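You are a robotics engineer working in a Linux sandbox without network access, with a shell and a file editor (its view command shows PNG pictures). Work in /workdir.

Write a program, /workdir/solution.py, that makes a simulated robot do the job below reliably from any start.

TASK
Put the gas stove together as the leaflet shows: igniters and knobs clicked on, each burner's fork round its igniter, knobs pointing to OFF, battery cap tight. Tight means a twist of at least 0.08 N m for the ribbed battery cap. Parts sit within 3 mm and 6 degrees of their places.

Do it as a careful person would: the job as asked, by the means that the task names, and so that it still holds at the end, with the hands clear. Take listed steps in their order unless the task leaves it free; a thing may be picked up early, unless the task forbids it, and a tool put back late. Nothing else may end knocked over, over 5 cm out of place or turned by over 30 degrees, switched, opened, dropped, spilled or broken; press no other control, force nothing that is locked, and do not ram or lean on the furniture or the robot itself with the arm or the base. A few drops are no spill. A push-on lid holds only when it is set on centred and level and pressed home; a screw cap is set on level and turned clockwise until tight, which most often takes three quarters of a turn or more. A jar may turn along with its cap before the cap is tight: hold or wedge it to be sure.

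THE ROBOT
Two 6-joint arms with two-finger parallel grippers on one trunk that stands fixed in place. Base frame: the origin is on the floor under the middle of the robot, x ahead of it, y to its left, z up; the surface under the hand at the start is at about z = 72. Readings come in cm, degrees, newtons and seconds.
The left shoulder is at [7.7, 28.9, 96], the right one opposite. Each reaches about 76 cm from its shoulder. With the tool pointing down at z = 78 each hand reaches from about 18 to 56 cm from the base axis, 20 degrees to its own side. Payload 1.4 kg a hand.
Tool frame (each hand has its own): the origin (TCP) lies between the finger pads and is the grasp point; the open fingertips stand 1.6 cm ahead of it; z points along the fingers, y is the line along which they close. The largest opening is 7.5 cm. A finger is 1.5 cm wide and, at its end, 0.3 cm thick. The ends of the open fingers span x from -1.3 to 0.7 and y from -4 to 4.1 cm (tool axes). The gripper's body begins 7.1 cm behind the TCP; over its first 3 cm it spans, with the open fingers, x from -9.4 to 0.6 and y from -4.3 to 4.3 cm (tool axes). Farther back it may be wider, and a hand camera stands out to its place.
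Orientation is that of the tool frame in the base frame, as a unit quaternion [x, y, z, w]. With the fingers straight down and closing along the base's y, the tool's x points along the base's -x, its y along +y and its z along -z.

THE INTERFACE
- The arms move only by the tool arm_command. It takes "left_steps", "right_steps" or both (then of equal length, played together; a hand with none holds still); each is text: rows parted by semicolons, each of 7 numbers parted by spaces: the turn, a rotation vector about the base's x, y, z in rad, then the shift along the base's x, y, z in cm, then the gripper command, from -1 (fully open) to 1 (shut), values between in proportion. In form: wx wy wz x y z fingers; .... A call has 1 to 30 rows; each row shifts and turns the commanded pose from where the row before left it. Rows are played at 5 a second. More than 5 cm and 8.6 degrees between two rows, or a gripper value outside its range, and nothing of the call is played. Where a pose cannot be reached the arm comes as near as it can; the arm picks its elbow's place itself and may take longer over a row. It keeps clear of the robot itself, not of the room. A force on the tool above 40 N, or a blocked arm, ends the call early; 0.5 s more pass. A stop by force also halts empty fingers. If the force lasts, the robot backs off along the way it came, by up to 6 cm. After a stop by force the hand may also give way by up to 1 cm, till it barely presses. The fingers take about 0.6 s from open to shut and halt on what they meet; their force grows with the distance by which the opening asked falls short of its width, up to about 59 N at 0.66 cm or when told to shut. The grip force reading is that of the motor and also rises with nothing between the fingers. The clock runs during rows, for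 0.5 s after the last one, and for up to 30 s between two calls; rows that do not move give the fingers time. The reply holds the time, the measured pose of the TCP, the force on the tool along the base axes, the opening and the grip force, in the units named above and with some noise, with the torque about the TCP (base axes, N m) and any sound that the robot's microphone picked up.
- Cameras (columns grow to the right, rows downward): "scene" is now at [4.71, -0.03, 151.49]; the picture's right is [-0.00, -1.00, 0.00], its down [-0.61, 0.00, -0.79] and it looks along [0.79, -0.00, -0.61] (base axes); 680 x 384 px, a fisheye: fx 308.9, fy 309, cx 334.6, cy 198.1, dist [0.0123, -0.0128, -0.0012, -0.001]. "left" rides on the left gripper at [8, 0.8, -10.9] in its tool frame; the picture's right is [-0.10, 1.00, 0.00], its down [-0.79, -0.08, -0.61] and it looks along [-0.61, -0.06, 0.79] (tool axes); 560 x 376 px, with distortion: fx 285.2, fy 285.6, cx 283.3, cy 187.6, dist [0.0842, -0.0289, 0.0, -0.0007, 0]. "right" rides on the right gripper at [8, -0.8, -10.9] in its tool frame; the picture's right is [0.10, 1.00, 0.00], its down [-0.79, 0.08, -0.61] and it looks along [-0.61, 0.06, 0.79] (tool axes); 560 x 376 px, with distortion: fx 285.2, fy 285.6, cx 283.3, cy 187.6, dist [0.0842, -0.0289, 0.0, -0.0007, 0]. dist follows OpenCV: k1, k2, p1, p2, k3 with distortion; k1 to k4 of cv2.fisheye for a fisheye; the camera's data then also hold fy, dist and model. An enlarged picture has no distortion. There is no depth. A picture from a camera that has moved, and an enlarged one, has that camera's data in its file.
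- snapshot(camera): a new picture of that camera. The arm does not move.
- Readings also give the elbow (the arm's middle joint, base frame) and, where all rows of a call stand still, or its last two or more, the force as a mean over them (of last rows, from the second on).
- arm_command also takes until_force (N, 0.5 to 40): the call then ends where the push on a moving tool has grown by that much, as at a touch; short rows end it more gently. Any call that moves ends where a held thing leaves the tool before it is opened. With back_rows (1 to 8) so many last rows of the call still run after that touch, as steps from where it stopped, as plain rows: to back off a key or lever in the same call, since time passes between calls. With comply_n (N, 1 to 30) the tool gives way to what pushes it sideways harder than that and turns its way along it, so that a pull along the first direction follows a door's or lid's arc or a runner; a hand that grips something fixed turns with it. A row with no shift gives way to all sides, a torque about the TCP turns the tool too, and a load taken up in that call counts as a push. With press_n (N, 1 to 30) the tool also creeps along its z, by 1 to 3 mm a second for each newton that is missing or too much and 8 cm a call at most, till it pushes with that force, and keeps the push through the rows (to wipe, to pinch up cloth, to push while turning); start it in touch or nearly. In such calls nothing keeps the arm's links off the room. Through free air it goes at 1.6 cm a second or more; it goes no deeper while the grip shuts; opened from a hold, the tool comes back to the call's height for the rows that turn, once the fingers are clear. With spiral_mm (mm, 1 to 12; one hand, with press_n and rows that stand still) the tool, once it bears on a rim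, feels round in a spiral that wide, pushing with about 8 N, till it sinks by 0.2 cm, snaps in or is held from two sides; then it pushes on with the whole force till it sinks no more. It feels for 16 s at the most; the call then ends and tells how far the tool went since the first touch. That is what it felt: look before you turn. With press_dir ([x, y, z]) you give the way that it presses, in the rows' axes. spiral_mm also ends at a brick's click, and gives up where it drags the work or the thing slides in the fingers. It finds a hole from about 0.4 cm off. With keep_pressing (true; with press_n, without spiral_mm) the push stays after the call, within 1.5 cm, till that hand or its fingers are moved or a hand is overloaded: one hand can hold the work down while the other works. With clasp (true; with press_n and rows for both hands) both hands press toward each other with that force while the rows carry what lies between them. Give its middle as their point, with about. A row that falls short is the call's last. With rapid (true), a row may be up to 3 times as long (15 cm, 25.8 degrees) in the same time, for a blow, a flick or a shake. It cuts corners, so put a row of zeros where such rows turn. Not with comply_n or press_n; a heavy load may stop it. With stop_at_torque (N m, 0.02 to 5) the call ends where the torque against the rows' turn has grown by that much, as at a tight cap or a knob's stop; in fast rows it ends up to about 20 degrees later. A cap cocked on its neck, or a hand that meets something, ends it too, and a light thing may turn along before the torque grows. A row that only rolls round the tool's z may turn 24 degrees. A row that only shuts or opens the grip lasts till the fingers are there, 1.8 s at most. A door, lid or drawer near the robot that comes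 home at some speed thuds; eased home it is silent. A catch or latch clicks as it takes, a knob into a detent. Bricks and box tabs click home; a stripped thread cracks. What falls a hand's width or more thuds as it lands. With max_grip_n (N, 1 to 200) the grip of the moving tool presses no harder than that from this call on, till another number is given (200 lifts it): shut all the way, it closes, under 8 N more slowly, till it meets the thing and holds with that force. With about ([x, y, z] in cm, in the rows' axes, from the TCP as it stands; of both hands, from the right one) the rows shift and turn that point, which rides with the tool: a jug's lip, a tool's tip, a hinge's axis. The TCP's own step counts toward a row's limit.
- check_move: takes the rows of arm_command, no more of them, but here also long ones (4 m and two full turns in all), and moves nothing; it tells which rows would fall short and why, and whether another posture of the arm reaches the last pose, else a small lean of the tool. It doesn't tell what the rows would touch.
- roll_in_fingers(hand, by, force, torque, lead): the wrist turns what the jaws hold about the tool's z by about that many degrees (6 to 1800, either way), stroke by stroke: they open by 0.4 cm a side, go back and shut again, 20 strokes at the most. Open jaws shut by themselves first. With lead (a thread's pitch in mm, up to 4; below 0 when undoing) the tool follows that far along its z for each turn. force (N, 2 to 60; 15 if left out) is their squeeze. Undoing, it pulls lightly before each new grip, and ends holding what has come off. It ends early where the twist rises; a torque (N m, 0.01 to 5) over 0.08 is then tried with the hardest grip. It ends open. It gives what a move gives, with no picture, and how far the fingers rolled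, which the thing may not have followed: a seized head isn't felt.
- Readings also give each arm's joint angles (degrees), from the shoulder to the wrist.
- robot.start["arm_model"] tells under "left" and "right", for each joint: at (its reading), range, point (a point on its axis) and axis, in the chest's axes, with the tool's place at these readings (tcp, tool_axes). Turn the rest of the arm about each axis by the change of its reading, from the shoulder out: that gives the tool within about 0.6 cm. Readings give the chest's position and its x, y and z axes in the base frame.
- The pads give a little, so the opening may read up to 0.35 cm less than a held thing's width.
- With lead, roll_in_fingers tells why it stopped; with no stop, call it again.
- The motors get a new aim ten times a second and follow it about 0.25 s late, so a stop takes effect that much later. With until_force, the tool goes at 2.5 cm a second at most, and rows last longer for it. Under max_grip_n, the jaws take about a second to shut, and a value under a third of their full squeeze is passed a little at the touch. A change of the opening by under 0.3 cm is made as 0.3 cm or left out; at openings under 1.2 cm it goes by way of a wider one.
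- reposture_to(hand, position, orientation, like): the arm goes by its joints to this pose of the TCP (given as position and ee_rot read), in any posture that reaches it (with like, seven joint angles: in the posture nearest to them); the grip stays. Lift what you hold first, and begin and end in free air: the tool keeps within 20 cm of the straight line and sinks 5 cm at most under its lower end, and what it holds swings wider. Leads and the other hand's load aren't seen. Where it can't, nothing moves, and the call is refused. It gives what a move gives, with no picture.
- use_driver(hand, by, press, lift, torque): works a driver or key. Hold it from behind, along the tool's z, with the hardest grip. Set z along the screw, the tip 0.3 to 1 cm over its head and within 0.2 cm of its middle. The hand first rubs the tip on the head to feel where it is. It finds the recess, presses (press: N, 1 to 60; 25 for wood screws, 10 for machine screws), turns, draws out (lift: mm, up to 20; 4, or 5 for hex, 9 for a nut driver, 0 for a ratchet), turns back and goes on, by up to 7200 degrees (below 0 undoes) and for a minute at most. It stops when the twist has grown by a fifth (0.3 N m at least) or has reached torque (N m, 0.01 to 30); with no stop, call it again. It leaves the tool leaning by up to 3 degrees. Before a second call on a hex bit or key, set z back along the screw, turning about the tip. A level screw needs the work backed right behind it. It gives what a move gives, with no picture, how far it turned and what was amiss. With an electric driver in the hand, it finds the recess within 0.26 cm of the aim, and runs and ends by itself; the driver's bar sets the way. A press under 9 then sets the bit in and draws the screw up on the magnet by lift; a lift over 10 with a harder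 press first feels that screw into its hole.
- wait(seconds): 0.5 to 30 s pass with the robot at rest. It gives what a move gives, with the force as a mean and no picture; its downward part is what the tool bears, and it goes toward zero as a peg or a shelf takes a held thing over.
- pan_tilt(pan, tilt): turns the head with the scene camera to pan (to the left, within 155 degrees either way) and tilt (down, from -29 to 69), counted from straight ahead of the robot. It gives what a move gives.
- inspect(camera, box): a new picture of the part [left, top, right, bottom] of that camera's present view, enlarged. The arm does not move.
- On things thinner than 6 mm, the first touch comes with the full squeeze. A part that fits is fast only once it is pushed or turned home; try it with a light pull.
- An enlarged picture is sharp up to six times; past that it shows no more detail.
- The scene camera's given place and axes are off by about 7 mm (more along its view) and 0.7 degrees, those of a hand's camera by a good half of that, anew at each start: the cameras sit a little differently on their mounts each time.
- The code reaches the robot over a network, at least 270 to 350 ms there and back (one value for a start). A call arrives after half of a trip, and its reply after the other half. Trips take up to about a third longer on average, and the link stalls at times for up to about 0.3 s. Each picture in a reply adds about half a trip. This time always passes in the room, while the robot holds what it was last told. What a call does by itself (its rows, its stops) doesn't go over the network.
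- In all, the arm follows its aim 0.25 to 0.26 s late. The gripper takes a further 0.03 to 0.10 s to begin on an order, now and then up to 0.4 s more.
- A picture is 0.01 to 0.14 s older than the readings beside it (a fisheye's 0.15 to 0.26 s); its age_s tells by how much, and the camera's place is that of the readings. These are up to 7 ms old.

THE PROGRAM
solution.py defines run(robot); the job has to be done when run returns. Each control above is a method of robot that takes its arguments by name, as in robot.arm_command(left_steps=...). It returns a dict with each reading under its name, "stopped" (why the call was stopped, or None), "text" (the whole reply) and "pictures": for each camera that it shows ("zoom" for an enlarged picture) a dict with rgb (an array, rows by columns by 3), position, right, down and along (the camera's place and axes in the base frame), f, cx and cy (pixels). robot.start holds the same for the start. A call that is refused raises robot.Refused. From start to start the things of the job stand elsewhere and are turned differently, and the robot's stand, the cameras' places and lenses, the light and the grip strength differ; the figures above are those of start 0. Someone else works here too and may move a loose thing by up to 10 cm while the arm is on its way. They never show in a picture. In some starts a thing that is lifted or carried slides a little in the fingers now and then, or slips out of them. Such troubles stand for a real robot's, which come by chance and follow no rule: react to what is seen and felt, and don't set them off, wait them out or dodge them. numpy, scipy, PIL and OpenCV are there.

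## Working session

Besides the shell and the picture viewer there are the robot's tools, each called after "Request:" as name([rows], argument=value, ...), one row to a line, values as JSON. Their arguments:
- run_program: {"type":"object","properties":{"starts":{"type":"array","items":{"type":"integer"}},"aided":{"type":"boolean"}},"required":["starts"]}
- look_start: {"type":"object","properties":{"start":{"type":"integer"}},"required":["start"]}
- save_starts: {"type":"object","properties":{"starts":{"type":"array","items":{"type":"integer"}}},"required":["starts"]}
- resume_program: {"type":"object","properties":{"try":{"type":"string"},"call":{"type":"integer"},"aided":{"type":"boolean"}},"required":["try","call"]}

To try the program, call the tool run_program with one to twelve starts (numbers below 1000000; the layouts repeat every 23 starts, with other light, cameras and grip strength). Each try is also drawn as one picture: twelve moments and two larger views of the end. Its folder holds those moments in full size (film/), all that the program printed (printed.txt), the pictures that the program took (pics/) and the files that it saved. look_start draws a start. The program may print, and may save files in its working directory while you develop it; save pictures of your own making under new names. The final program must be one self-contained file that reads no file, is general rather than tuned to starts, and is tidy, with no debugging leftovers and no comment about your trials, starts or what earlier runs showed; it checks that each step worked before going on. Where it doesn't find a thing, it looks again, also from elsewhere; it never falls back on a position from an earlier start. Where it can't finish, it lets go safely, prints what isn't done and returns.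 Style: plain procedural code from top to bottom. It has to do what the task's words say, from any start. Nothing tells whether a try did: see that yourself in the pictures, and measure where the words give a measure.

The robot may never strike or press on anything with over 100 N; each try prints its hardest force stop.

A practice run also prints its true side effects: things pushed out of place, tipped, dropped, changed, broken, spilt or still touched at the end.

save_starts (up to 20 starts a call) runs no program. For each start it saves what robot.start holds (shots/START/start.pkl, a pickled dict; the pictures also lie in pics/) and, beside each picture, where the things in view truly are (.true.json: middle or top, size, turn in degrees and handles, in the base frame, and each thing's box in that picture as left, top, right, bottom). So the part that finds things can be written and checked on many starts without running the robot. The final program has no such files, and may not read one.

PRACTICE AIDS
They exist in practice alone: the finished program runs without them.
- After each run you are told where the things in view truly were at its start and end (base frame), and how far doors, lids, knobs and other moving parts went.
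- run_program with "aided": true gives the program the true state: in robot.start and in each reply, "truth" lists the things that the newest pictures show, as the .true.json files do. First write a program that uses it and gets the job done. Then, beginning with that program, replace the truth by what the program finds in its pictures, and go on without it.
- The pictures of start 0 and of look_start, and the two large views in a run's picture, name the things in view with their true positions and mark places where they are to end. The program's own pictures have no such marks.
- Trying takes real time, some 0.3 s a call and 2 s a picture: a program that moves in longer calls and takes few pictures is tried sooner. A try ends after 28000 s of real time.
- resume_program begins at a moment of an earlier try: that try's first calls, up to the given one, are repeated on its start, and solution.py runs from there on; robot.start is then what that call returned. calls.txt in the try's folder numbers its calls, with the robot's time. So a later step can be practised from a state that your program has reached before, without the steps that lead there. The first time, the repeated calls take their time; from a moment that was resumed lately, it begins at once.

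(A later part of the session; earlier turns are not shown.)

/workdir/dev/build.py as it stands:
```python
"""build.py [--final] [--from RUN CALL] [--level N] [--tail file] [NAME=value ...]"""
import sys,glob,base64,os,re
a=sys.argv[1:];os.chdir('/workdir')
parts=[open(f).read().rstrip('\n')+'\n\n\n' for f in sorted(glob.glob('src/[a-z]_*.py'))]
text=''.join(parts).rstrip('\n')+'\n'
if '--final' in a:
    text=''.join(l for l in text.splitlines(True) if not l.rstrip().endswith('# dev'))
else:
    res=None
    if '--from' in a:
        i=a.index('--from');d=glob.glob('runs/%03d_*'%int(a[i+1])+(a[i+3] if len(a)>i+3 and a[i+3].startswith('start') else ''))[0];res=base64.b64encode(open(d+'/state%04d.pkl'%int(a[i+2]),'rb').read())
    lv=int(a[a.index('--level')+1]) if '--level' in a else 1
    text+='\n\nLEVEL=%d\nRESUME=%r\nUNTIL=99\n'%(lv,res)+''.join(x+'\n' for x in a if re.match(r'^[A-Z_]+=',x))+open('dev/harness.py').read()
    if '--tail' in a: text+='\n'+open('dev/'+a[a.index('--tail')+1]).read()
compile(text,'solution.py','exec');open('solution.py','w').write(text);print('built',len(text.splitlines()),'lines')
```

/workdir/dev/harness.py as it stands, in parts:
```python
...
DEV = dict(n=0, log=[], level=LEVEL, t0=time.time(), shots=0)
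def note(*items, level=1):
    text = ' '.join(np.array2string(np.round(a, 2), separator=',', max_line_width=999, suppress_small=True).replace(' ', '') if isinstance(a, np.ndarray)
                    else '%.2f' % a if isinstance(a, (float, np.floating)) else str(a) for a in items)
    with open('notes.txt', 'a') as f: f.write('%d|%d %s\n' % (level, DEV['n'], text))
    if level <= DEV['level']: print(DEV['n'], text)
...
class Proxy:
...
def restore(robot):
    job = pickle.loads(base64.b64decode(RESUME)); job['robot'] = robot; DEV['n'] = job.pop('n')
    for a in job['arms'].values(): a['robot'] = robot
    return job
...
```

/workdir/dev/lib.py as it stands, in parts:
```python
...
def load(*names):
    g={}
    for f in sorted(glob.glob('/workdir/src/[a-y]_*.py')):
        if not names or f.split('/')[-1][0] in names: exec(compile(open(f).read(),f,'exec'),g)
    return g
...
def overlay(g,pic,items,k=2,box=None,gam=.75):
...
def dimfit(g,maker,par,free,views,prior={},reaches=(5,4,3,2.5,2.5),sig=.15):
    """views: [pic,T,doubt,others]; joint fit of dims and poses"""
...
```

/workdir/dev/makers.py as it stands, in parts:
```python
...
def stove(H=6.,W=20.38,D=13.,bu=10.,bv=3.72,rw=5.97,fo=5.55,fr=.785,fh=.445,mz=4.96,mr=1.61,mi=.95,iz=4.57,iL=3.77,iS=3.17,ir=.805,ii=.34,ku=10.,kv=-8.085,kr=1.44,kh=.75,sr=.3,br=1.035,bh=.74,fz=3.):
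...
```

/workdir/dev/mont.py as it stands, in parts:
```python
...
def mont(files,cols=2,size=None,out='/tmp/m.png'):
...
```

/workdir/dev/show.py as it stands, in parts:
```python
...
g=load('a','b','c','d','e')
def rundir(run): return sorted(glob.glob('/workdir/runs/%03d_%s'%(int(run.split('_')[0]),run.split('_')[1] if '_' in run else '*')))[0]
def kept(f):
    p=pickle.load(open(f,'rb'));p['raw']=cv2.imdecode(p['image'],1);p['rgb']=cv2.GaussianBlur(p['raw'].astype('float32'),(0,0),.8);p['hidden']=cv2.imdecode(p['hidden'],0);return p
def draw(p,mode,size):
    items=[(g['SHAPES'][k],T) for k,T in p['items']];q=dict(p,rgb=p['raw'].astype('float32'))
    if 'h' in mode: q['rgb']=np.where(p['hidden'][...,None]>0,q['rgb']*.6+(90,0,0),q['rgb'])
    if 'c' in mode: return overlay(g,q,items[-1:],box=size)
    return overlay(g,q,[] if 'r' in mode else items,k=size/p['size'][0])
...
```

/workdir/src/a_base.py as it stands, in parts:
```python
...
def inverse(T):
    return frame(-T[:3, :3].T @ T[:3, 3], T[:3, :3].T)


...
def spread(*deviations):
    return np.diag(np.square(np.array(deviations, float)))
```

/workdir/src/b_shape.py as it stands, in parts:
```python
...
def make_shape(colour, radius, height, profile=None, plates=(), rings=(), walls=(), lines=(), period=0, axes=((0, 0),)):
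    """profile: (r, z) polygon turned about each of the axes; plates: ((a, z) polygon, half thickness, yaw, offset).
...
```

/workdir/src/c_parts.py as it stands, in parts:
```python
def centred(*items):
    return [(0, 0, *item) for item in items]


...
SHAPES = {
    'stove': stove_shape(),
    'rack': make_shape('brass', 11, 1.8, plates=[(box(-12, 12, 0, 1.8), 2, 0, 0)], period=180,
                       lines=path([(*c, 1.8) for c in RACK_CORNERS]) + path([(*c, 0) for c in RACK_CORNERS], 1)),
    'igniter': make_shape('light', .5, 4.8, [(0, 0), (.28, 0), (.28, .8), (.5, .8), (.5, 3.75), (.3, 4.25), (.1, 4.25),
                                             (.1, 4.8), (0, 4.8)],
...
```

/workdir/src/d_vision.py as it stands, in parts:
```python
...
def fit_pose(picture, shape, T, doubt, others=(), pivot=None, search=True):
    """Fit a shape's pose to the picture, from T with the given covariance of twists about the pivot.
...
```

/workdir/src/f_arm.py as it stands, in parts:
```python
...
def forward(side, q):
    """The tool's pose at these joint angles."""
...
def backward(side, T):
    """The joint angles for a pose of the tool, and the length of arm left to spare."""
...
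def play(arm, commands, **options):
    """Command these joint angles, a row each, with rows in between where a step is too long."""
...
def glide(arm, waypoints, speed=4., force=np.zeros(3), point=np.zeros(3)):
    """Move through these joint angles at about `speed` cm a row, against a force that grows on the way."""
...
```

```bash
cd /workdir/dev; head -22 ../runs/014_start0/notes.txt; python show.py 14 4 350 thing:c held:c aimed:c entered:c lowered:c seated:c
```

```text
0|39 ==  0 igniter -1 t 155
1|39 plan igniter 20.39 left 20.00
1|41 thing igniter 0.95 [0.13,-0.04,1.19,-0.37,0.74,0.15]
1|43 thing igniter 0.77 [0.1,0.1,-0.,0.09,0.04,0.07]
3|44 pulse [0.,-0.27,0.,-0.23,-0.,0.] [0.04,-0.63,0.16,-0.17,-0.05,-0.03]
3|45 pulse [0.,0.31,0.,-0.29,-0.,0.] [-0.01,0.87,-0.03,-0.51,-0.1,0.01]
3|46 pulse [0.,-0.56,0.,0.28,0.,0.] [0.1,-0.91,0.11,0.1,0.1,0.05]
3|47 pulse [0.,0.31,0.,0.,0.,0.] [-0.01,0.48,-0.05,0.04,-0.04,-0.12]
2|47 settled 4 off 0.05 dz 0.09 turn [0.14,0.09,0.54]
1|49 gripped 0.92 [-0.36,0.18,-0.46,-0.06,0.11,-0.07]
1|52 held 0.74 [0.55,-2.73,-0.2,0.06,0.03,0.14]
1|53 stove 0.94 [-0.09,-0.08,-0.06,0.12,-0.12,0.12] [0.25,0.48,0.29,0.07,0.06,0.07]
1|54 HEARD heard: snap
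3|55 pulse [0.,-0.,0.,-0.42,0.21,0.] [-0.09,0.27,0.41,0.34,-0.12,0.16]
3|56 pulse [0.,-0.,0.,-0.93,0.1,0.] [-0.03,-0.09,-0.85,-0.22,0.02,-0.04]
3|57 pulse [0.,-0.,0.,-0.3,0.,0.] [0.01,0.58,-1.39,1.4,0.05,0.02]
3|58 pulse [0.,-0.,0.,-0.91,0.,0.] [-0.01,1.11,-2.15,0.92,0.01,-0.03]
3|59 pulse [0.,-0.,0.,-0.66,-0.,0.] [0.03,-1.68,3.43,-2.2,0.07,0.02]
3|60 pulse [0.,-0.,0.,-0.35,-0.,0.] [0.02,0.11,-0.23,0.12,0.01,0.02]
3|61 pulse [0.,-0.,0.,-0.34,0.,0.] [-0.02,-0.98,1.56,-1.18,-0.05,-0.03]
2|61 settled 7 off 0.04 dz 0.49 turn [0.27,0.08,-0.19]
1|61    aimed off [-0.21,-0.01,0.31] turn [-0.25,-0.15,0.19] F [5.,-2.,3.] w 0.92
```

View /tmp/m.png

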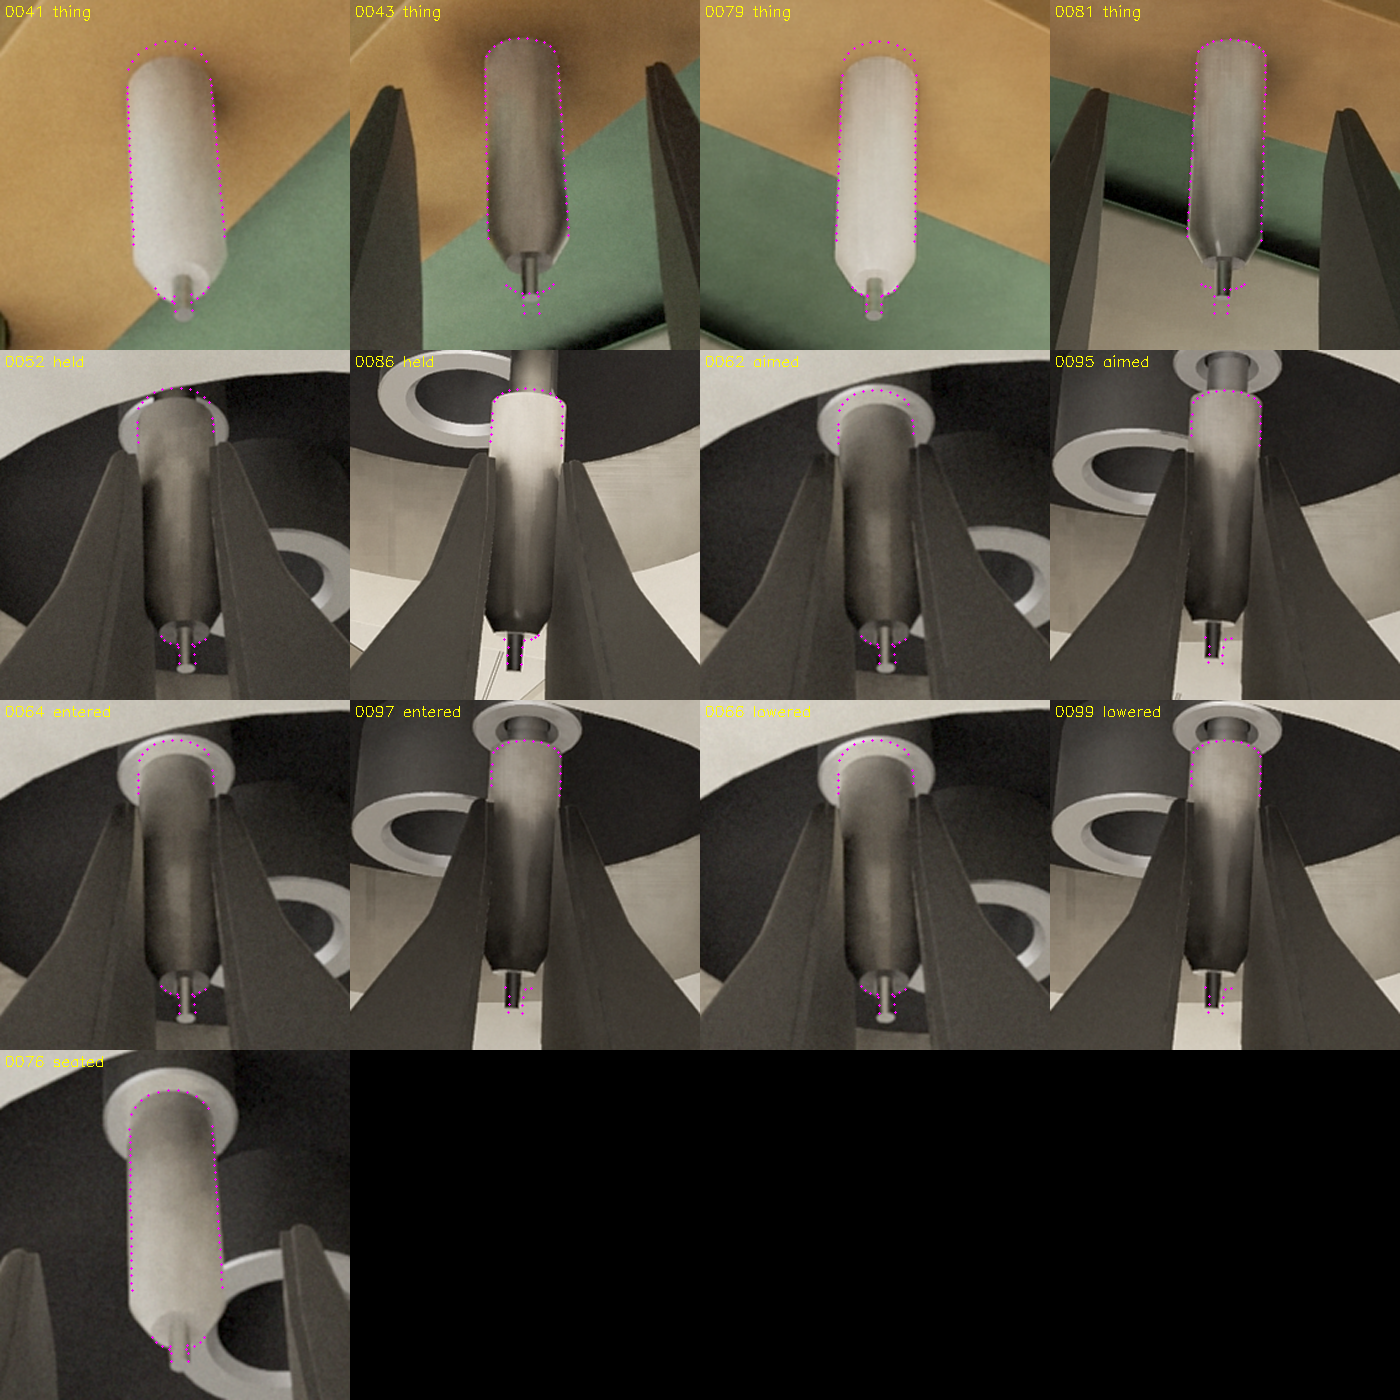

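```bash
cd /workdir/dev; cat > calls.py <<'E'
from show import *
def calls(run):
    out={};f=open(rundir(run)+'/calls.pkl','rb')
    while True:
        try:c=pickle.load(f);out[c[0]]=c
        except EOFError:return out
if __name__=='__main__':
    C=calls(sys.argv[1])
    for n in range(int(sys.argv[2]),int(sys.argv[3])+1):
        if n not in C: continue
        _,name,k,r=C[n];h='left' if 'left_steps' in k else 'right' if 'right_steps' in k else k.get('hand')
        if h:
            rows=np.array([[float(v) for v in x.split()] for x in k[h+'_steps'].split(';')]) if name=='arm_command' else np.zeros((1,7))
            print(n,h[0],len(rows),'sum',rows[:,3:6].sum(0).round(2),'p',r[h+'_position'],'q',np.delete(r[h+'_joint angles'],2),'F',r[h+'_wrist_force'],'T',r[h+'_wrist_torque'],r[h+'_width'],r[h+'_grasp_force'],' '.join(l for l in r['text'].split('\n') if not l.startswith(('clock','left','right','chest','head'))))
E
python calls.py 14 49 72 | cut -c1-230; python show.py 14 3 466 53:h 87:h 86:r 95:r 99:r 76:r
```

```text
49 l 2 sum [0. 0. 0.] p [37.56, 10.48, 76.56] q [3.160e+01 3.160e+01 1.168e+02 1.340e+01 8.970e+01 1.000e-01] F [0.8, -0.9, -0.5] T [-0.04, 0.03, 0.01] 0.92 40.7 
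50 l 4 sum [ 0.33 -0.17  3.89] p [37.49, 10.55, 79.39] q [3.150e+01 2.750e+01 1.151e+02 1.960e+01 8.970e+01 1.000e-01] F [0.0, -0.8, -3.4] T [-0.06, -0.06, -0.02] 0.92 39.9 
51 l 23 sum [22.1   5.57  2.37] p [59.06, 16.13, 80.82] q [14.7 71.4 30.8 61.3 90.  -0.4] F [8.2, -1.3, -1.6] T [0.04, 0.05, 0.02] 0.92 39.9 
54 l 6 sum [-2.34  0.43 -4.85] p [59.32, 15.88, 79.4] q [14.9 78.5 19.5 66.4 90.  -0.5] F [3.6, -1.7, 4.1] T [0.0, -0.1, -0.01] 0.92 40.2 heard: snap
55 l 3 sum [ 1.52 -0.4   1.18] p [58.96, 16.02, 78.94] q [14.8 79.1 19.3 67.1 89.9 -0.4] F [3.8, -2.0, 0.5] T [-0.04, -0.01, -0.01] 0.92 39.8 
56 l 3 sum [-0.36  0.14 -0.46] p [59.4, 15.94, 79.43] q [14.8 77.8 21.1 65.5 89.9 -0.4] F [5.0, -1.7, 3.1] T [0.0, -0.02, 0.0] 0.92 40.8 
57 l 3 sum [ 0.44 -0.08  0.49] p [59.17, 16.0, 79.5] q [14.7 79.4 17.7 67.9 89.9 -0.4] F [-3.1, -0.4, -0.8] T [-0.08, -0.23, 0.03] 0.92 40.3 
58 l 3 sum [-0.23  0.06  0.07] p [59.26, 15.99, 79.46] q [14.8 79.7 17.1 68.  89.9 -0.4] F [0.9, 0.1, 0.6] T [-0.03, -0.14, 0.0] 0.92 39.9 
59 l 3 sum [ 0.09 -0.01 -0.04] p [59.39, 15.94, 79.47] q [14.8 78.  20.5 65.7 89.9 -0.4] F [1.6, 0.3, 1.4] T [-0.07, -0.12, 0.01] 0.92 40.3 
60 l 3 sum [ 0.13 -0.05  0.01] p [59.39, 15.92, 79.47] q [14.8 78.  20.6 65.7 89.9 -0.4] F [0.7, 0.1, 0.6] T [-0.09, -0.16, 0.02] 0.92 40.4 
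61 l 3 sum [-0.   -0.02  0.  ] p [59.57, 15.88, 79.68] q [14.8 77.4 21.3 65.1 89.9 -0.4] F [5.1, -2.3, 2.9] T [-0.1, -0.04, -0.07] 0.92 40.1 
63 l 3 sum [-0.64  0.19 -1.69] p [59.38, 15.91, 79.38] q [14.8 77.9 20.9 65.5 90.  -0.4] F [-2.2, 1.0, 3.5] T [-0.06, -0.19, -0.01] 0.92 40.5 
65 l 7 sum [-1.14  0.28 -1.61] p [58.98, 15.97, 79.26] q [14.9 81.1 14.5 69.9 90.  -0.5] F [-0.3, 0.4, 8.4] T [-0.16, -0.19, 0.04] 0.92 40.2 
67 l 3 sum [-0.31  0.03  0.02] p [59.23, 15.91, 79.6] q [14.8 79.8 16.5 68.5 90.  -0.4] F [-3.8, 1.9, 6.8] T [-0.09, -0.28, -0.01] 0.92 40.4 
68 l 3 sum [-1.07  0.28 -2.04] p [58.91, 16.01, 79.21] q [14.8 81.4 14.1 70.2 90.  -0.4] F [-0.3, 0.4, 12.4] T [-0.08, -0.2, 0.03] 0.92 40.0 
69 l 3 sum [-1.59  0.42 -2.4 ] p [59.84, 15.77, 80.79] q [14.9 81.2 11.2 70.5 90.  -0.4] F [-1.0, 1.2, 21.1] T [-0.09, -0.36, -0.07] 0.92 40.0 
70 l 3 sum [-1.71  0.45 -2.28] p [57.08, 16.52, 76.98] q [14.8 84.1 13.4 73.2 90.  -0.5] F [-2.1, 0.2, 19.5] T [-0.14, -0.37, 0.01] 0.92 40.2 
71 l 2 sum [ 3.29 -0.81  6.55] p [58.45, 16.17, 78.64] q [14.8 81.3 15.5 70.2 89.9 -0.4] F [1.1, -0.7, 7.0] T [-0.09, -0.18, 0.01] 0.92 40.5 
```

View /tmp/m.png

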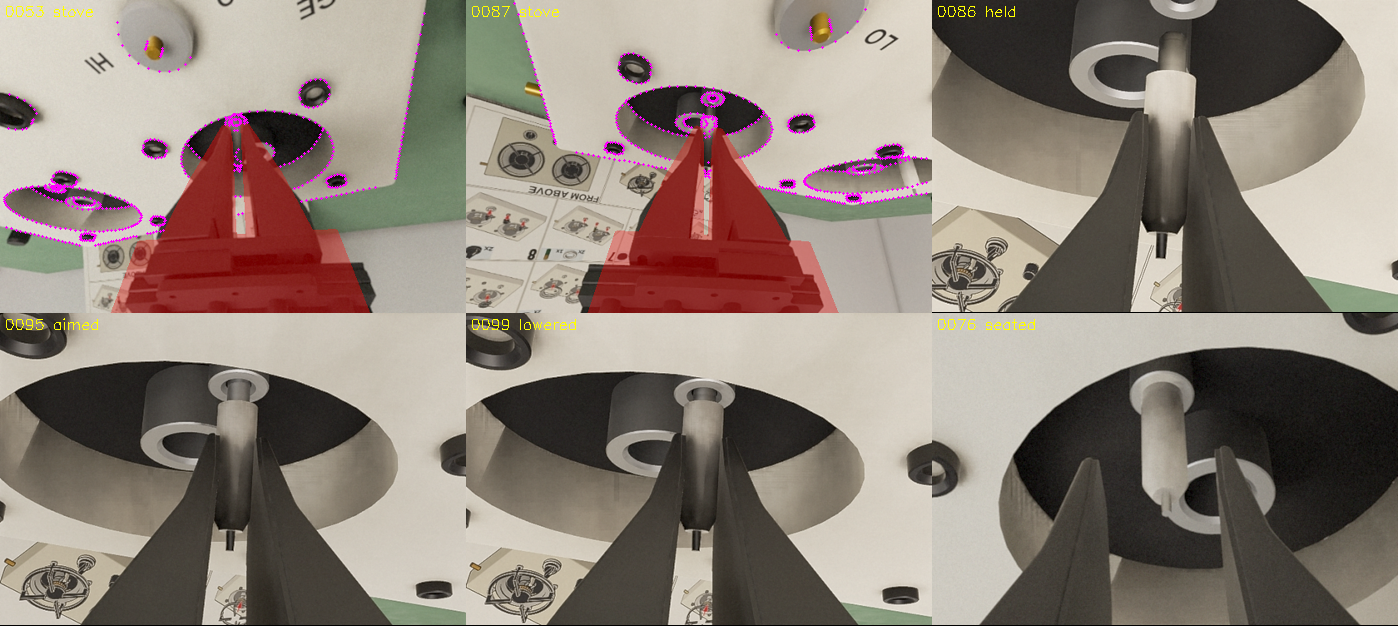

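```bash
cd /workdir/dev; python calls.py 14 85 106 | cut -c1-260; grep "^3" ../runs/014_start0/notes.txt | tail -6; grep -n "truly" -A0 ../runs/014_start0/*.txt | head -2 | cut -c1-100; grep -h -o '"name": "white igniter"[^}]*' ../shots/*/pics/*.true.json | head -2
```

```text
85 r 22 sum [22.28 -4.82  2.42] p [60.14, -4.67, 84.73] q [24.9 68.1 31.3 50.8 90.   1.9] F [4.2, 3.0, 9.0] T [-0.25, 0.49, -0.02] 0.92 40.6 
88 r 1 sum [ 0.09  0.58 -3.48] p [62.16, -3.47, 81.9] q [25.1 70.6 34.4 40.4 89.7  1.9] F [-6.1, -2.3, 1.2] T [-0.07, 0.06, -0.01] 0.88 41.7 
89 r 3 sum [-0.08 -0.56  0.97] p [62.42, -3.5, 81.87] q [25.  70.6 34.7 39.6 89.8  1.9] F [1.8, 0.2, -0.6] T [0.03, -0.06, -0.02] 0.88 41.0 
90 r 3 sum [ 0.26 -0.03 -0.03] p [62.2, -3.53, 82.09] q [24.9 70.6 34.1 40.8 89.5  1.9] F [2.4, 1.5, 0.8] T [-0.05, 0.06, 0.0] 0.88 40.7 
91 r 3 sum [-0.22 -0.03  0.22] p [62.17, -3.5, 82.02] q [24.9 70.5 34.4 40.6 89.3  1.9] F [-4.0, -2.1, -0.4] T [0.02, -0.05, -0.01] 0.88 41.3 
92 r 3 sum [-0.03  0.03 -0.07] p [62.38, -3.38, 82.04] q [24.9 70.7 34.1 40.1 89.3  1.9] F [5.3, 1.6, 0.2] T [0.0, -0.04, 0.01] 0.88 41.0 
93 r 3 sum [0.21 0.12 0.02] p [61.93, -3.57, 81.48] q [25.  70.5 35.5 40.1 89.3  1.9] F [-6.4, -2.6, -0.7] T [0.03, -0.01, 0.0] 0.88 41.4 
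94 r 3 sum [-0.45 -0.19 -0.56] p [62.1, -3.51, 81.12] q [25.  71.1 35.3 39.5 89.3  1.9] F [8.0, 4.1, -1.2] T [-0.06, 0.08, -0.02] 0.88 41.5 
96 r 3 sum [-0.71 -0.37 -2.99] p [62.02, -3.52, 80.65] q [25.  71.1 36.2 38.6 89.3  1.9] F [-0.3, 0.0, 3.0] T [0.06, -0.17, -0.03] 0.88 40.9 
98 r 1 sum [ 0.19  0.15 -0.45] p [61.99, -3.45, 80.58] q [25.1 71.1 36.4 38.5 89.5  1.9] F [-4.7, -3.1, 3.2] T [0.09, -0.1, 0.05] 0.88 41.2 
100 r 3 sum [-1.83 -0.8  -1.5 ] p [61.95, -3.43, 80.48] q [25.1 71.1 36.5 38.4 89.3  1.9] F [-1.4, -0.5, 5.0] T [0.08, -0.16, -0.03] 0.88 41.3 
101 r 3 sum [-2.61 -1.25 -3.64] p [61.86, -3.48, 80.14] q [25.1 71.1 37.2 37.9 89.3  1.9] F [1.7, 1.1, 10.8] T [0.14, -0.17, 0.01] 0.88 41.3 
102 r 3 sum [-2.83 -1.36 -3.27] p [61.71, -3.53, 79.81] q [25.1 71.6 36.8 38.4 89.2  1.9] F [3.5, 1.1, 16.7] T [0.08, -0.18, -0.01] 0.88 41.0 
103 r 3 sum [-3.01 -1.44 -2.88] p [61.8, -3.52, 80.41] q [25.1 70.1 38.8 37.1 89.3  1.9] F [-8.1, -3.3, -0.6] T [0.05, -0.25, -0.04] 0.88 41.1 stops so far: 1 stopped in row 3 (right hand): the arm was blocked; the commanded pose is now the measured one
104 r 3 sum [0. 0. 3.] p [61.86, -3.5, 80.85] q [25.  71.7 34.3 40.5 89.3  1.9] F [-9.2, -4.4, -6.8] T [0.15, -0.31, -0.02] 0.92 42.5 stops so far: 1
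105 r 1 sum [0. 0. 0.] p [62.03, -3.51, 80.89] q [25.  72.1 33.4 40.9 89.3  1.9] F [8.1, 2.7, 1.6] T [0.02, -0.03, 0.03] 0.92 42.0 stops so far: 1
3|89 pulse [0.,0.,0.,-0.24,-0.,0.] [-0.11,0.27,-0.29,-0.45,0.07,-0.03]
3|90 pulse [0.,0.,0.,0.44,-0.46,0.] [-0.03,-0.35,0.03,0.74,-0.36,-0.02]
3|91 pulse [0.,0.,0.,-0.33,-0.21,0.] [-0.,0.11,-0.1,0.06,-0.13,0.04]
3|92 pulse [0.,0.,0.,-0.33,-0.,0.] [0.03,0.08,0.03,-0.7,0.03,-0.]
3|93 pulse [0.,0.,0.,0.38,-0.,0.] [-0.03,-0.07,0.95,0.32,-0.18,-0.03]
3|94 pulse [0.,0.,0.,-0.69,0.,0.] [0.01,0.35,0.26,-0.96,0.07,-0.04]
"name": "white igniter", "centre": [38.3, 6.9, 75.4], "size": [1.0, 1.0, 4.8], "yaw": -93.0, "tilt": 0, "foot_top_z": [73.0, 77.8], "box": [219, 117, 230, 133]
"name": "white igniter", "centre": [38.3, 6.9, 75.4], "size": [1.0, 1.0, 4.8], "yaw": -93.0, "tilt": 0, "foot_top_z": [73.0, 77.8]
```

```bash
cd /workdir/dev; cat > t8.py <<'E'
from show import *
d=rundir('14');ims=[]
for n in (86,95,97,99,52,62):
    p=kept(sorted(glob.glob(d+'/k%04d_*.pkl'%n))[0]);T=p['items'][-1][1];u=g['project'](p,g['apply'](T,[0,0,.3]))
    im=cv2.getRectSubPix(p['raw'][...,::-1].copy(),(150,150),tuple(u));ims.append((255*(cv2.resize(im,(450,450),interpolation=cv2.INTER_CUBIC)/255)**.6).astype('uint8')[::-1,::-1].copy())
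mont(ims,3)
E
python t8.py
```

```text
(no output)
```

View /tmp/m.png

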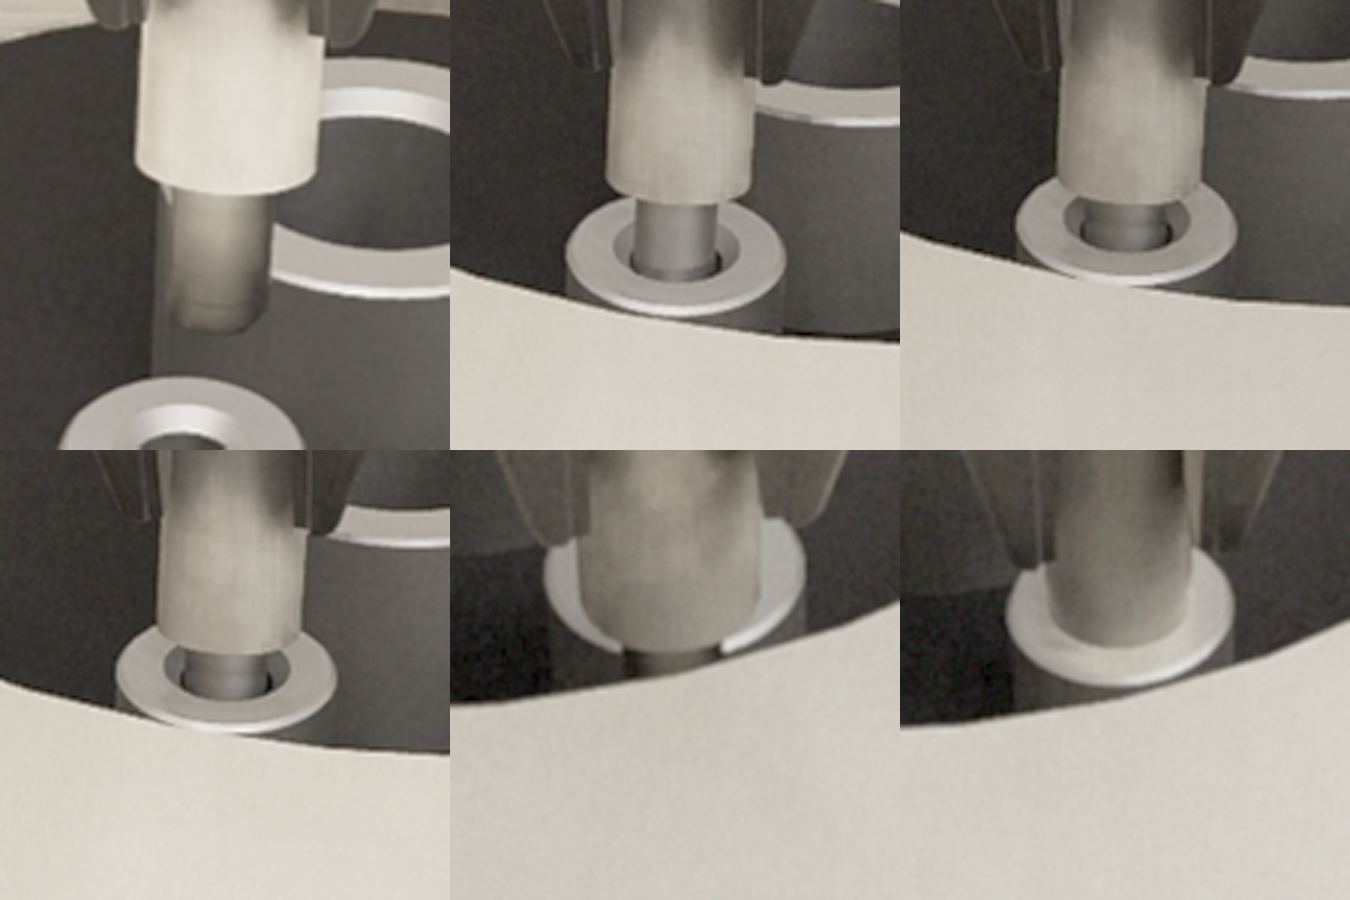

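```bash
cd /workdir/dev; cat > t8.py <<'E'
from show import *
globals().update({k:v for k,v in g.items() if not k.startswith('__')})
d=rundir('14');ims=[]
K=lambda n:kept(sorted(glob.glob(d+'/k%04d_*.pkl'%n))[0])
for n,m in ((86,87),(95,87),(52,53),(76,53)):
    p=K(n);S=K(m)['items'][0][1];p['items']=[('stove',S)];ims.append(draw(p,'',690))
mont(ims,2)
E
python t8.py; sed -n 1,22p makers.py | cut -c1-260
```

```text
from lib import *
g=load('a','b','d');globals().update({k:v for k,v in g.items() if not k.startswith('__')})
def R_(*a): return [(0,0,*x) for x in a]
def stove(H=6.,W=20.38,D=13.,bu=10.,bv=3.72,rw=5.97,fo=5.55,fr=.785,fh=.445,mz=4.96,mr=1.61,mi=.95,iz=4.57,iL=3.77,iS=3.17,ir=.805,ii=.34,ku=10.,kv=-8.085,kr=1.44,kh=.75,sr=.3,br=1.035,bh=.74,fz=3.):
    rings,walls=[(0,kv,br,H,1),(0,kv,br,H+bh,-1)],[(0,kv,br,H+.1,H+bh-.1)]
    for u,ig in ((-bu,iL),(bu,iS)):
        rings+=[(u,bv,rw,H,0),(u,bv,rw,fz,-1),(u,bv,mr,mz,0),(u,bv,mi,mz-.15,0),(u,bv-ig,ir,iz,0),(u,bv-ig,ii,iz-.1,0),(u*ku/bu,kv,kr,H+kh,-1)]
        walls+=[(u*ku/bu,kv,sr,H+.9,H+1.7)]
        for a in (-fo,fo):
            for b in (-fo,fo): rings+=[(u+a,bv+b,fr,H,1),(u+a,bv+b,fr,H+fh,-1)];walls+=[(u+a,bv+b,fr,H+.05,H+fh-.05)]
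    z=H-.1;lines=[((W,-12,z),(W,12,z),-1),((19,D,z),(-19,D,z),-1),((-W,12,z),(-W,-12,z),-1)]
    return make_shape('cream',24,6.,[(0,0),(9.2,0),(9.2,6),(rw,6),(rw,3),(mr,3),(mr,mz),(1.1,mz),(1.1,3),(0,3)],[([(-W,0),(W,0),(W,6),(-W,6)],5,0,-8)],rings,walls,lines,360,((-bu,bv),(bu,bv)))
def flame(r,ri,h=1.3):
    return make_shape('brass',2.8,h,[(ri,0),(r,0),(r,h),(ri,h)],rings=R_((r,h,0),(ri,h,0),(r,0,1),(ri,0,-1)),walls=R_((r,0,h)))
def cap(r,z0,z1):
    return make_shape('black',2.8,1.5,[(0,0),(r-.9,0),(r-.9,z0),(r,z0),(r,z1),(0,1.5)],rings=R_((r,z1,0),(r,z0,0)),walls=R_((r,z0,z1)))
def bezel(r,ri,h=.8):
    return make_shape('grey',2.3,h,[(ri,0),(r,0),(r,h),(ri,h)],rings=R_((r,h,0),(ri,h,0)))
def drip(r,rc,ri,h,zi):
    return make_shape('grey',6.8,1.8,[(ri,0),(ri+.5,0),(r-.5,h-.15),(r,h-.15),(r,h),(rc,h),(ri,zi)],rings=R_((r,h,0),(rc,h,0),(ri,zi,0)))
def head(r,z1,rc,zc,rci,rb,fl,fi,fo,zt=2.8,z0=1.3):
    L=[]
```

View /tmp/m.png

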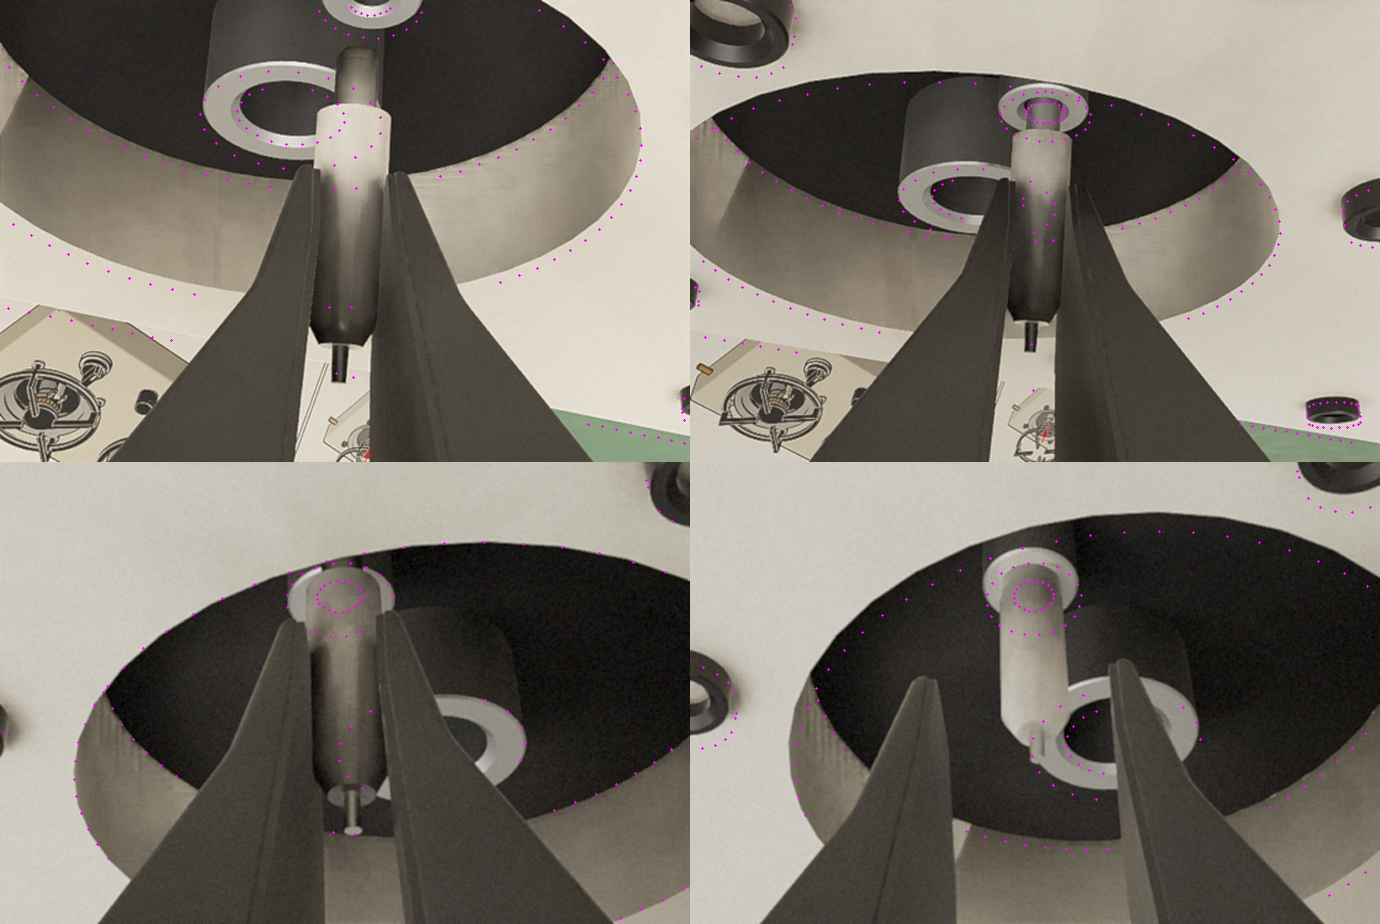

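```bash
cd /workdir/dev; cat > t9.py <<'E'
from show import *
globals().update({k:v for k,v in g.items() if not k.startswith('__')})
d=rundir('14');ims=[]
K=lambda n:kept(sorted(glob.glob(d+'/k%04d_*.pkl'%n))[0])
def ign(z0,z1,z2,rt,re,rp,r=.5,pin=True):
    return make_shape('light',.5,4.8,[(0,0),(rp,0),(rp,z0),(r,z0),(r,z1),(rt,z2),(re,z2),(re,4.8),(0,4.8)],
      rings=centred((r,z0,1),(rt,z2,0),(re,4.8,-1),*([(rp-.05,0,1)] if pin else [])),walls=centred((r,z0,z1),(re,z2+.05,4.8),*([(rp,.15,z0)] if pin else [])))
par=dict(z0=1.2,z1=3.9,z2=4.3,rt=.3,re=.09,rp=.3)
V=[]
for n in (41,43,79,81,86,52,76,95):
    p=K(n);p['hidden'][:]=cv2.erode(p['hidden'],np.ones((9,9)));T=p['items'][-1][1];T,s,_=fit_pose(p,ign(**par,pin=n in(86,)),T,spread(.5,.5,1,.3,.3,.3));print(n,round(s,2));V.append([p,T,spread(.5,.5,1,.3,.3,.3),()])
dimfit(g,lambda **k:ign(**k),par,list(par),V)
mont([overlay(g,v[0],[(ign(**par),v[1])],box=340) for v in V],4)
for v in V: print(v[1][:3,3].round(2))
p=K(76);S=K(53)['items'][0][1];S2,s,_=fit_pose(p,SHAPES['stove'],S,spread(.3,.3,.3,.3,.3,.3));print(s,(inverse(S2)@V[6][1])[:3,3])
E
python t9.py
```

```text
41 0.93
43 0.82
79 0.97
81 0.84
86 0.64
52 0.72
76 0.73
95 0.71
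  rms [0.22, 0.34, 0.15, 0.45, 0.43, 0.3, 0.22, 0.27] z0=1.134(10) z1=3.900(150) z2=4.313(6) rt=0.290(4) re=0.096(4) rp=0.290(5)
[38.17 10.64 73.22]
[38.31 10.65 72.91]
[40.72  0.43 73.16]
[40.62  0.55 72.91]
[62.17 -4.23 78.61]
[59.11 16.54 76.9 ]
[59.81 16.21 76.22]
[62.67 -3.79 76.57]
0.8076923076923077 [-10.21365067  -0.56030298   4.15887364]
```

View /tmp/m.png

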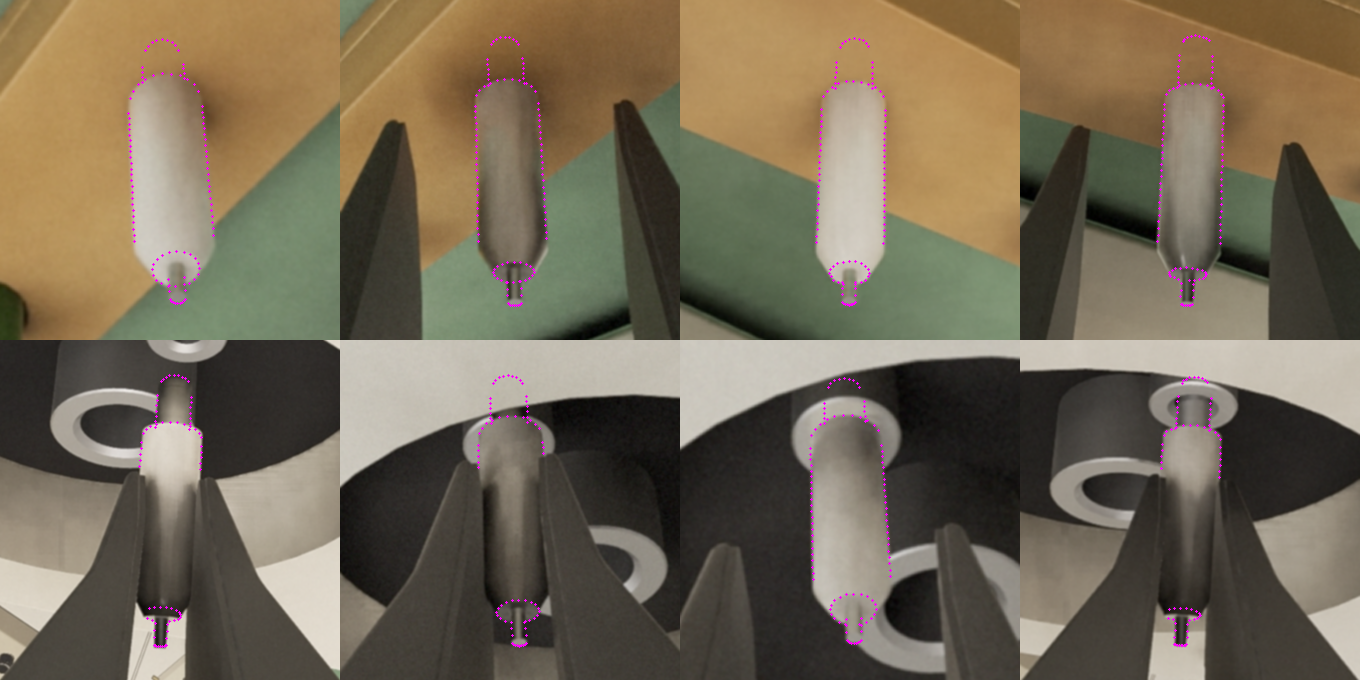

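```bash
cd /workdir/dev; cat > t10.py <<'E'
from show import *
import makers
globals().update({k:v for k,v in g.items() if not k.startswith('__')})
K=lambda r,n:kept(sorted(glob.glob(rundir(r)+'/k%04d_*.pkl'%n))[0])
V=[]
for r,n in [('13',n) for n in (15,17,19,25,28,30,32,38)]+[('14',53),('14',87)]:
    p=K(r,n);V.append([p,p['items'][0][1],spread(.5,.5,1,.3,.3,.3),()])
for n,m in ((86,87),(95,87),(97,87),(52,53),(76,53)):
    p=K('14',n);T,s,_=fit_pose(p,SHAPES['stove'],K('14',m)['items'][0][1],spread(.3,.3,.3,.3,.3,.3));V.append([p,T,spread(.5,.5,1,.3,.3,.3),()])
par=dict(mz=4.96,mr=1.61,mi=.95,iz=4.57,iL=3.77,iS=3.17,ir=.805,ii=.34,rw=5.97,fz=3.,fr=.785,fh=.445,kh=.75,kr=1.44,kv=-8.085,bv=3.72)
dimfit(g,makers.stove,par,list(par),V,sig=.4)
mont([overlay(g,v[0],[(makers.stove(**par),v[1])],k=690/v[0]['size'][0]) for v in V[-5:-1]],2)
E
python t10.py
```

```text
  rms [0.33, 0.31, 0.3, 0.32, 0.16, 0.16, 0.18, 0.19, 0.26, 0.19, 0.2, 0.33, 0.38, 0.34] mz=4.974(5) mr=1.619(5) mi=0.925(6) iz=4.576(7) iL=3.773(11) iS=3.155(10) ir=0.803(4) ii=0.325(5) rw=5.963(4) fz=3.011(6) fr=0.775(3) fh=0.455(6) kh=0.708(22) kr=1.458(15) kv=-8.147(19) bv=3.653(16)
```

View /tmp/m.png

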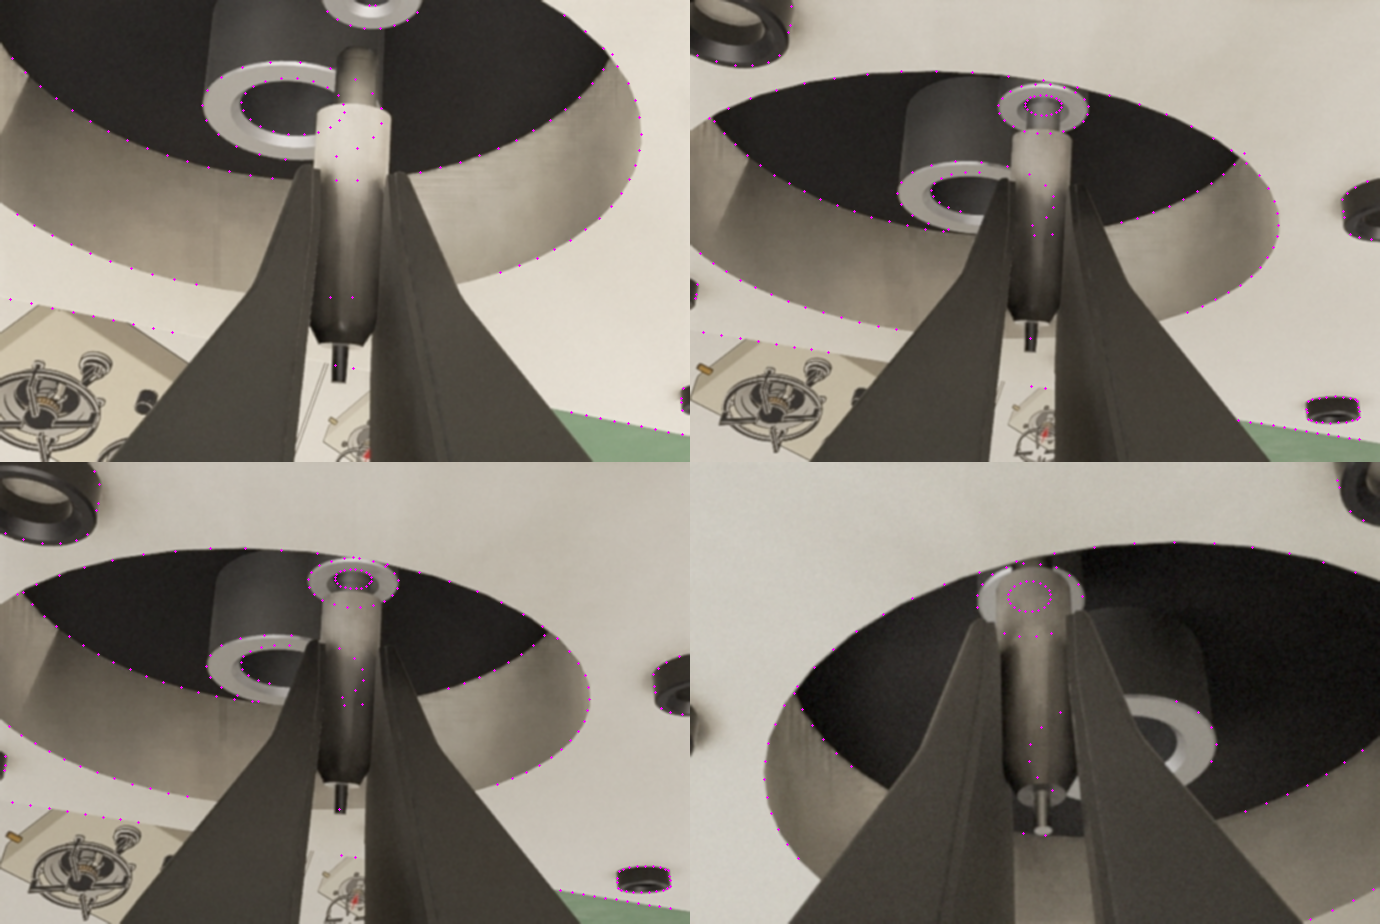

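```bash
cd /workdir; cat > dev/r2.py <<'E'
def run(robot):
    robot = Proxy(robot); job = restore(robot); arm = job['arms']['right']; rg = np.random.default_rng(0)
    J = lambda: np.delete(np.array(DEV['last']['right_joint angles']), 2)
    for bend in (20, 27, 36, 50):
        q0 = np.array([15, 82 - bend / 2, bend + 13.77, 0, 90, 0.]); q0[3] = 142 - q0[1] - q0[2]
        glide(arm, [q0]); note('bend', bend, 'spare', backward(-1, forward(-1, q0))[1], forward(-1, q0)[:3, 3], 'lagerr', J() - q0, 'ik-read', arm['q'] - J())
        for j, X in [(3, 1.5), (3, -1.5), (3, 2), (3, -2), (3, 2.5), (3, -2.5), (3, 2), (3, 2), (3, -2), (3, -2), (1, 3), (1, -4), (1, 3), (1, -4), (2, 2.5), (2, -2.5)]:
            q = J(); p = arm['read'][:3, 3]; play(arm, [q, q + X * np.eye(6)[j], q]); note('   ', j, X, (J() - q)[1:4], arm['read'][:3, 3] - p)
E
python dev/build.py --from 13 39 --level 0 --tail r2.py
```

```text
built 1187 lines
```

Request:
resume_program(try="013_start0", call=39)

```text
start 0: the program ran to its end; ended at 204 s after 68 calls; force stops 0; side effects: none; picture: runs/015_start0/film.png
truly, at the start (base frame, cm): cream gas stove middle [61.2, 4.7, 75.9], turned -85.0 degrees; brass mixer tube middle [36.6, 14.8, 74.6], turned -75.0 degrees; drip ring middle [41.0, 45.6, 72.9], turned -88.0 degrees; large burner head middle [58.4, 33.6, 73.4], turned -64.0 degrees; large flame ring middle [49.2, 33.0, 72.6], turned -89.0 degrees; large burner cap middle [37.1, 31.5, 72.7], turned -92.0 degrees; black pan support middle [62.6, 52.5, 74.4], turned -97.0 degrees; chrome knob bezel middle [34.8, 23.2, 72.4], turned -78.0 degrees; brass mixer tube middle [41.9, -4.5, 74.6], turned -75.0 degrees; drip ring middle [44.8, -42.6, 72.9], turned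 -107.0 degrees; small burner head middle [56.9, -28.3, 73.4], turned -82.0 degrees; small flame ring middle [46.8, -23.9, 72.6], turned -99.0 degrees; small burner cap middle [36.7, -22.2, 72.7], turned -84.0 degrees; black pan support middle [64.9, -43.3, 74.4], turned -92.0 degrees; chrome knob bezel middle [39.3, -14.3, 72.4], turned -102.0 degrees; green igniter battery middle [39.3, 5.1, 75.1], turned -75.0 degrees
truly, at the end (base frame, cm): cream gas stove middle [61.2, 4.7, 75.9], turned -85.0 degrees; brass mixer tube middle [36.6, 14.8, 74.6], turned -75.0 degrees; drip ring middle [41.0, 45.6, 72.9], turned -88.0 degrees; large burner head middle [58.4, 33.6, 73.4], turned -64.0 degrees; large flame ring middle [49.2, 33.0, 72.6], turned -89.0 degrees; large burner cap middle [37.1, 31.5, 72.7], turned -92.0 degrees; black pan support middle [62.6, 52.5, 74.4], turned -97.0 degrees; chrome knob bezel middle [34.8, 23.2, 72.4], turned -78.0 degrees; brass mixer tube middle [41.9, -4.5, 74.6], turned -75.0 degrees; small burner head middle [56.9, -28.3, 73.4], turned -82.0 degrees; small flame ring middle [46.8, -23.9, 72.6], turned -99.0 degrees; small burner cap middle [36.7, -22.2, 72.7], turned -84.0 degrees; black pan support middle [64.9, -43.3, 74.4], turned -92.0 degrees; chrome knob bezel middle [39.3, -14.3, 72.4], turned -102.0 degrees; black stove knob middle [69.7, 36.3, 73.3], turned -119.0 degrees; black stove knob middle [68.0, -29.5, 73.3], turned -71.0 degrees
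```

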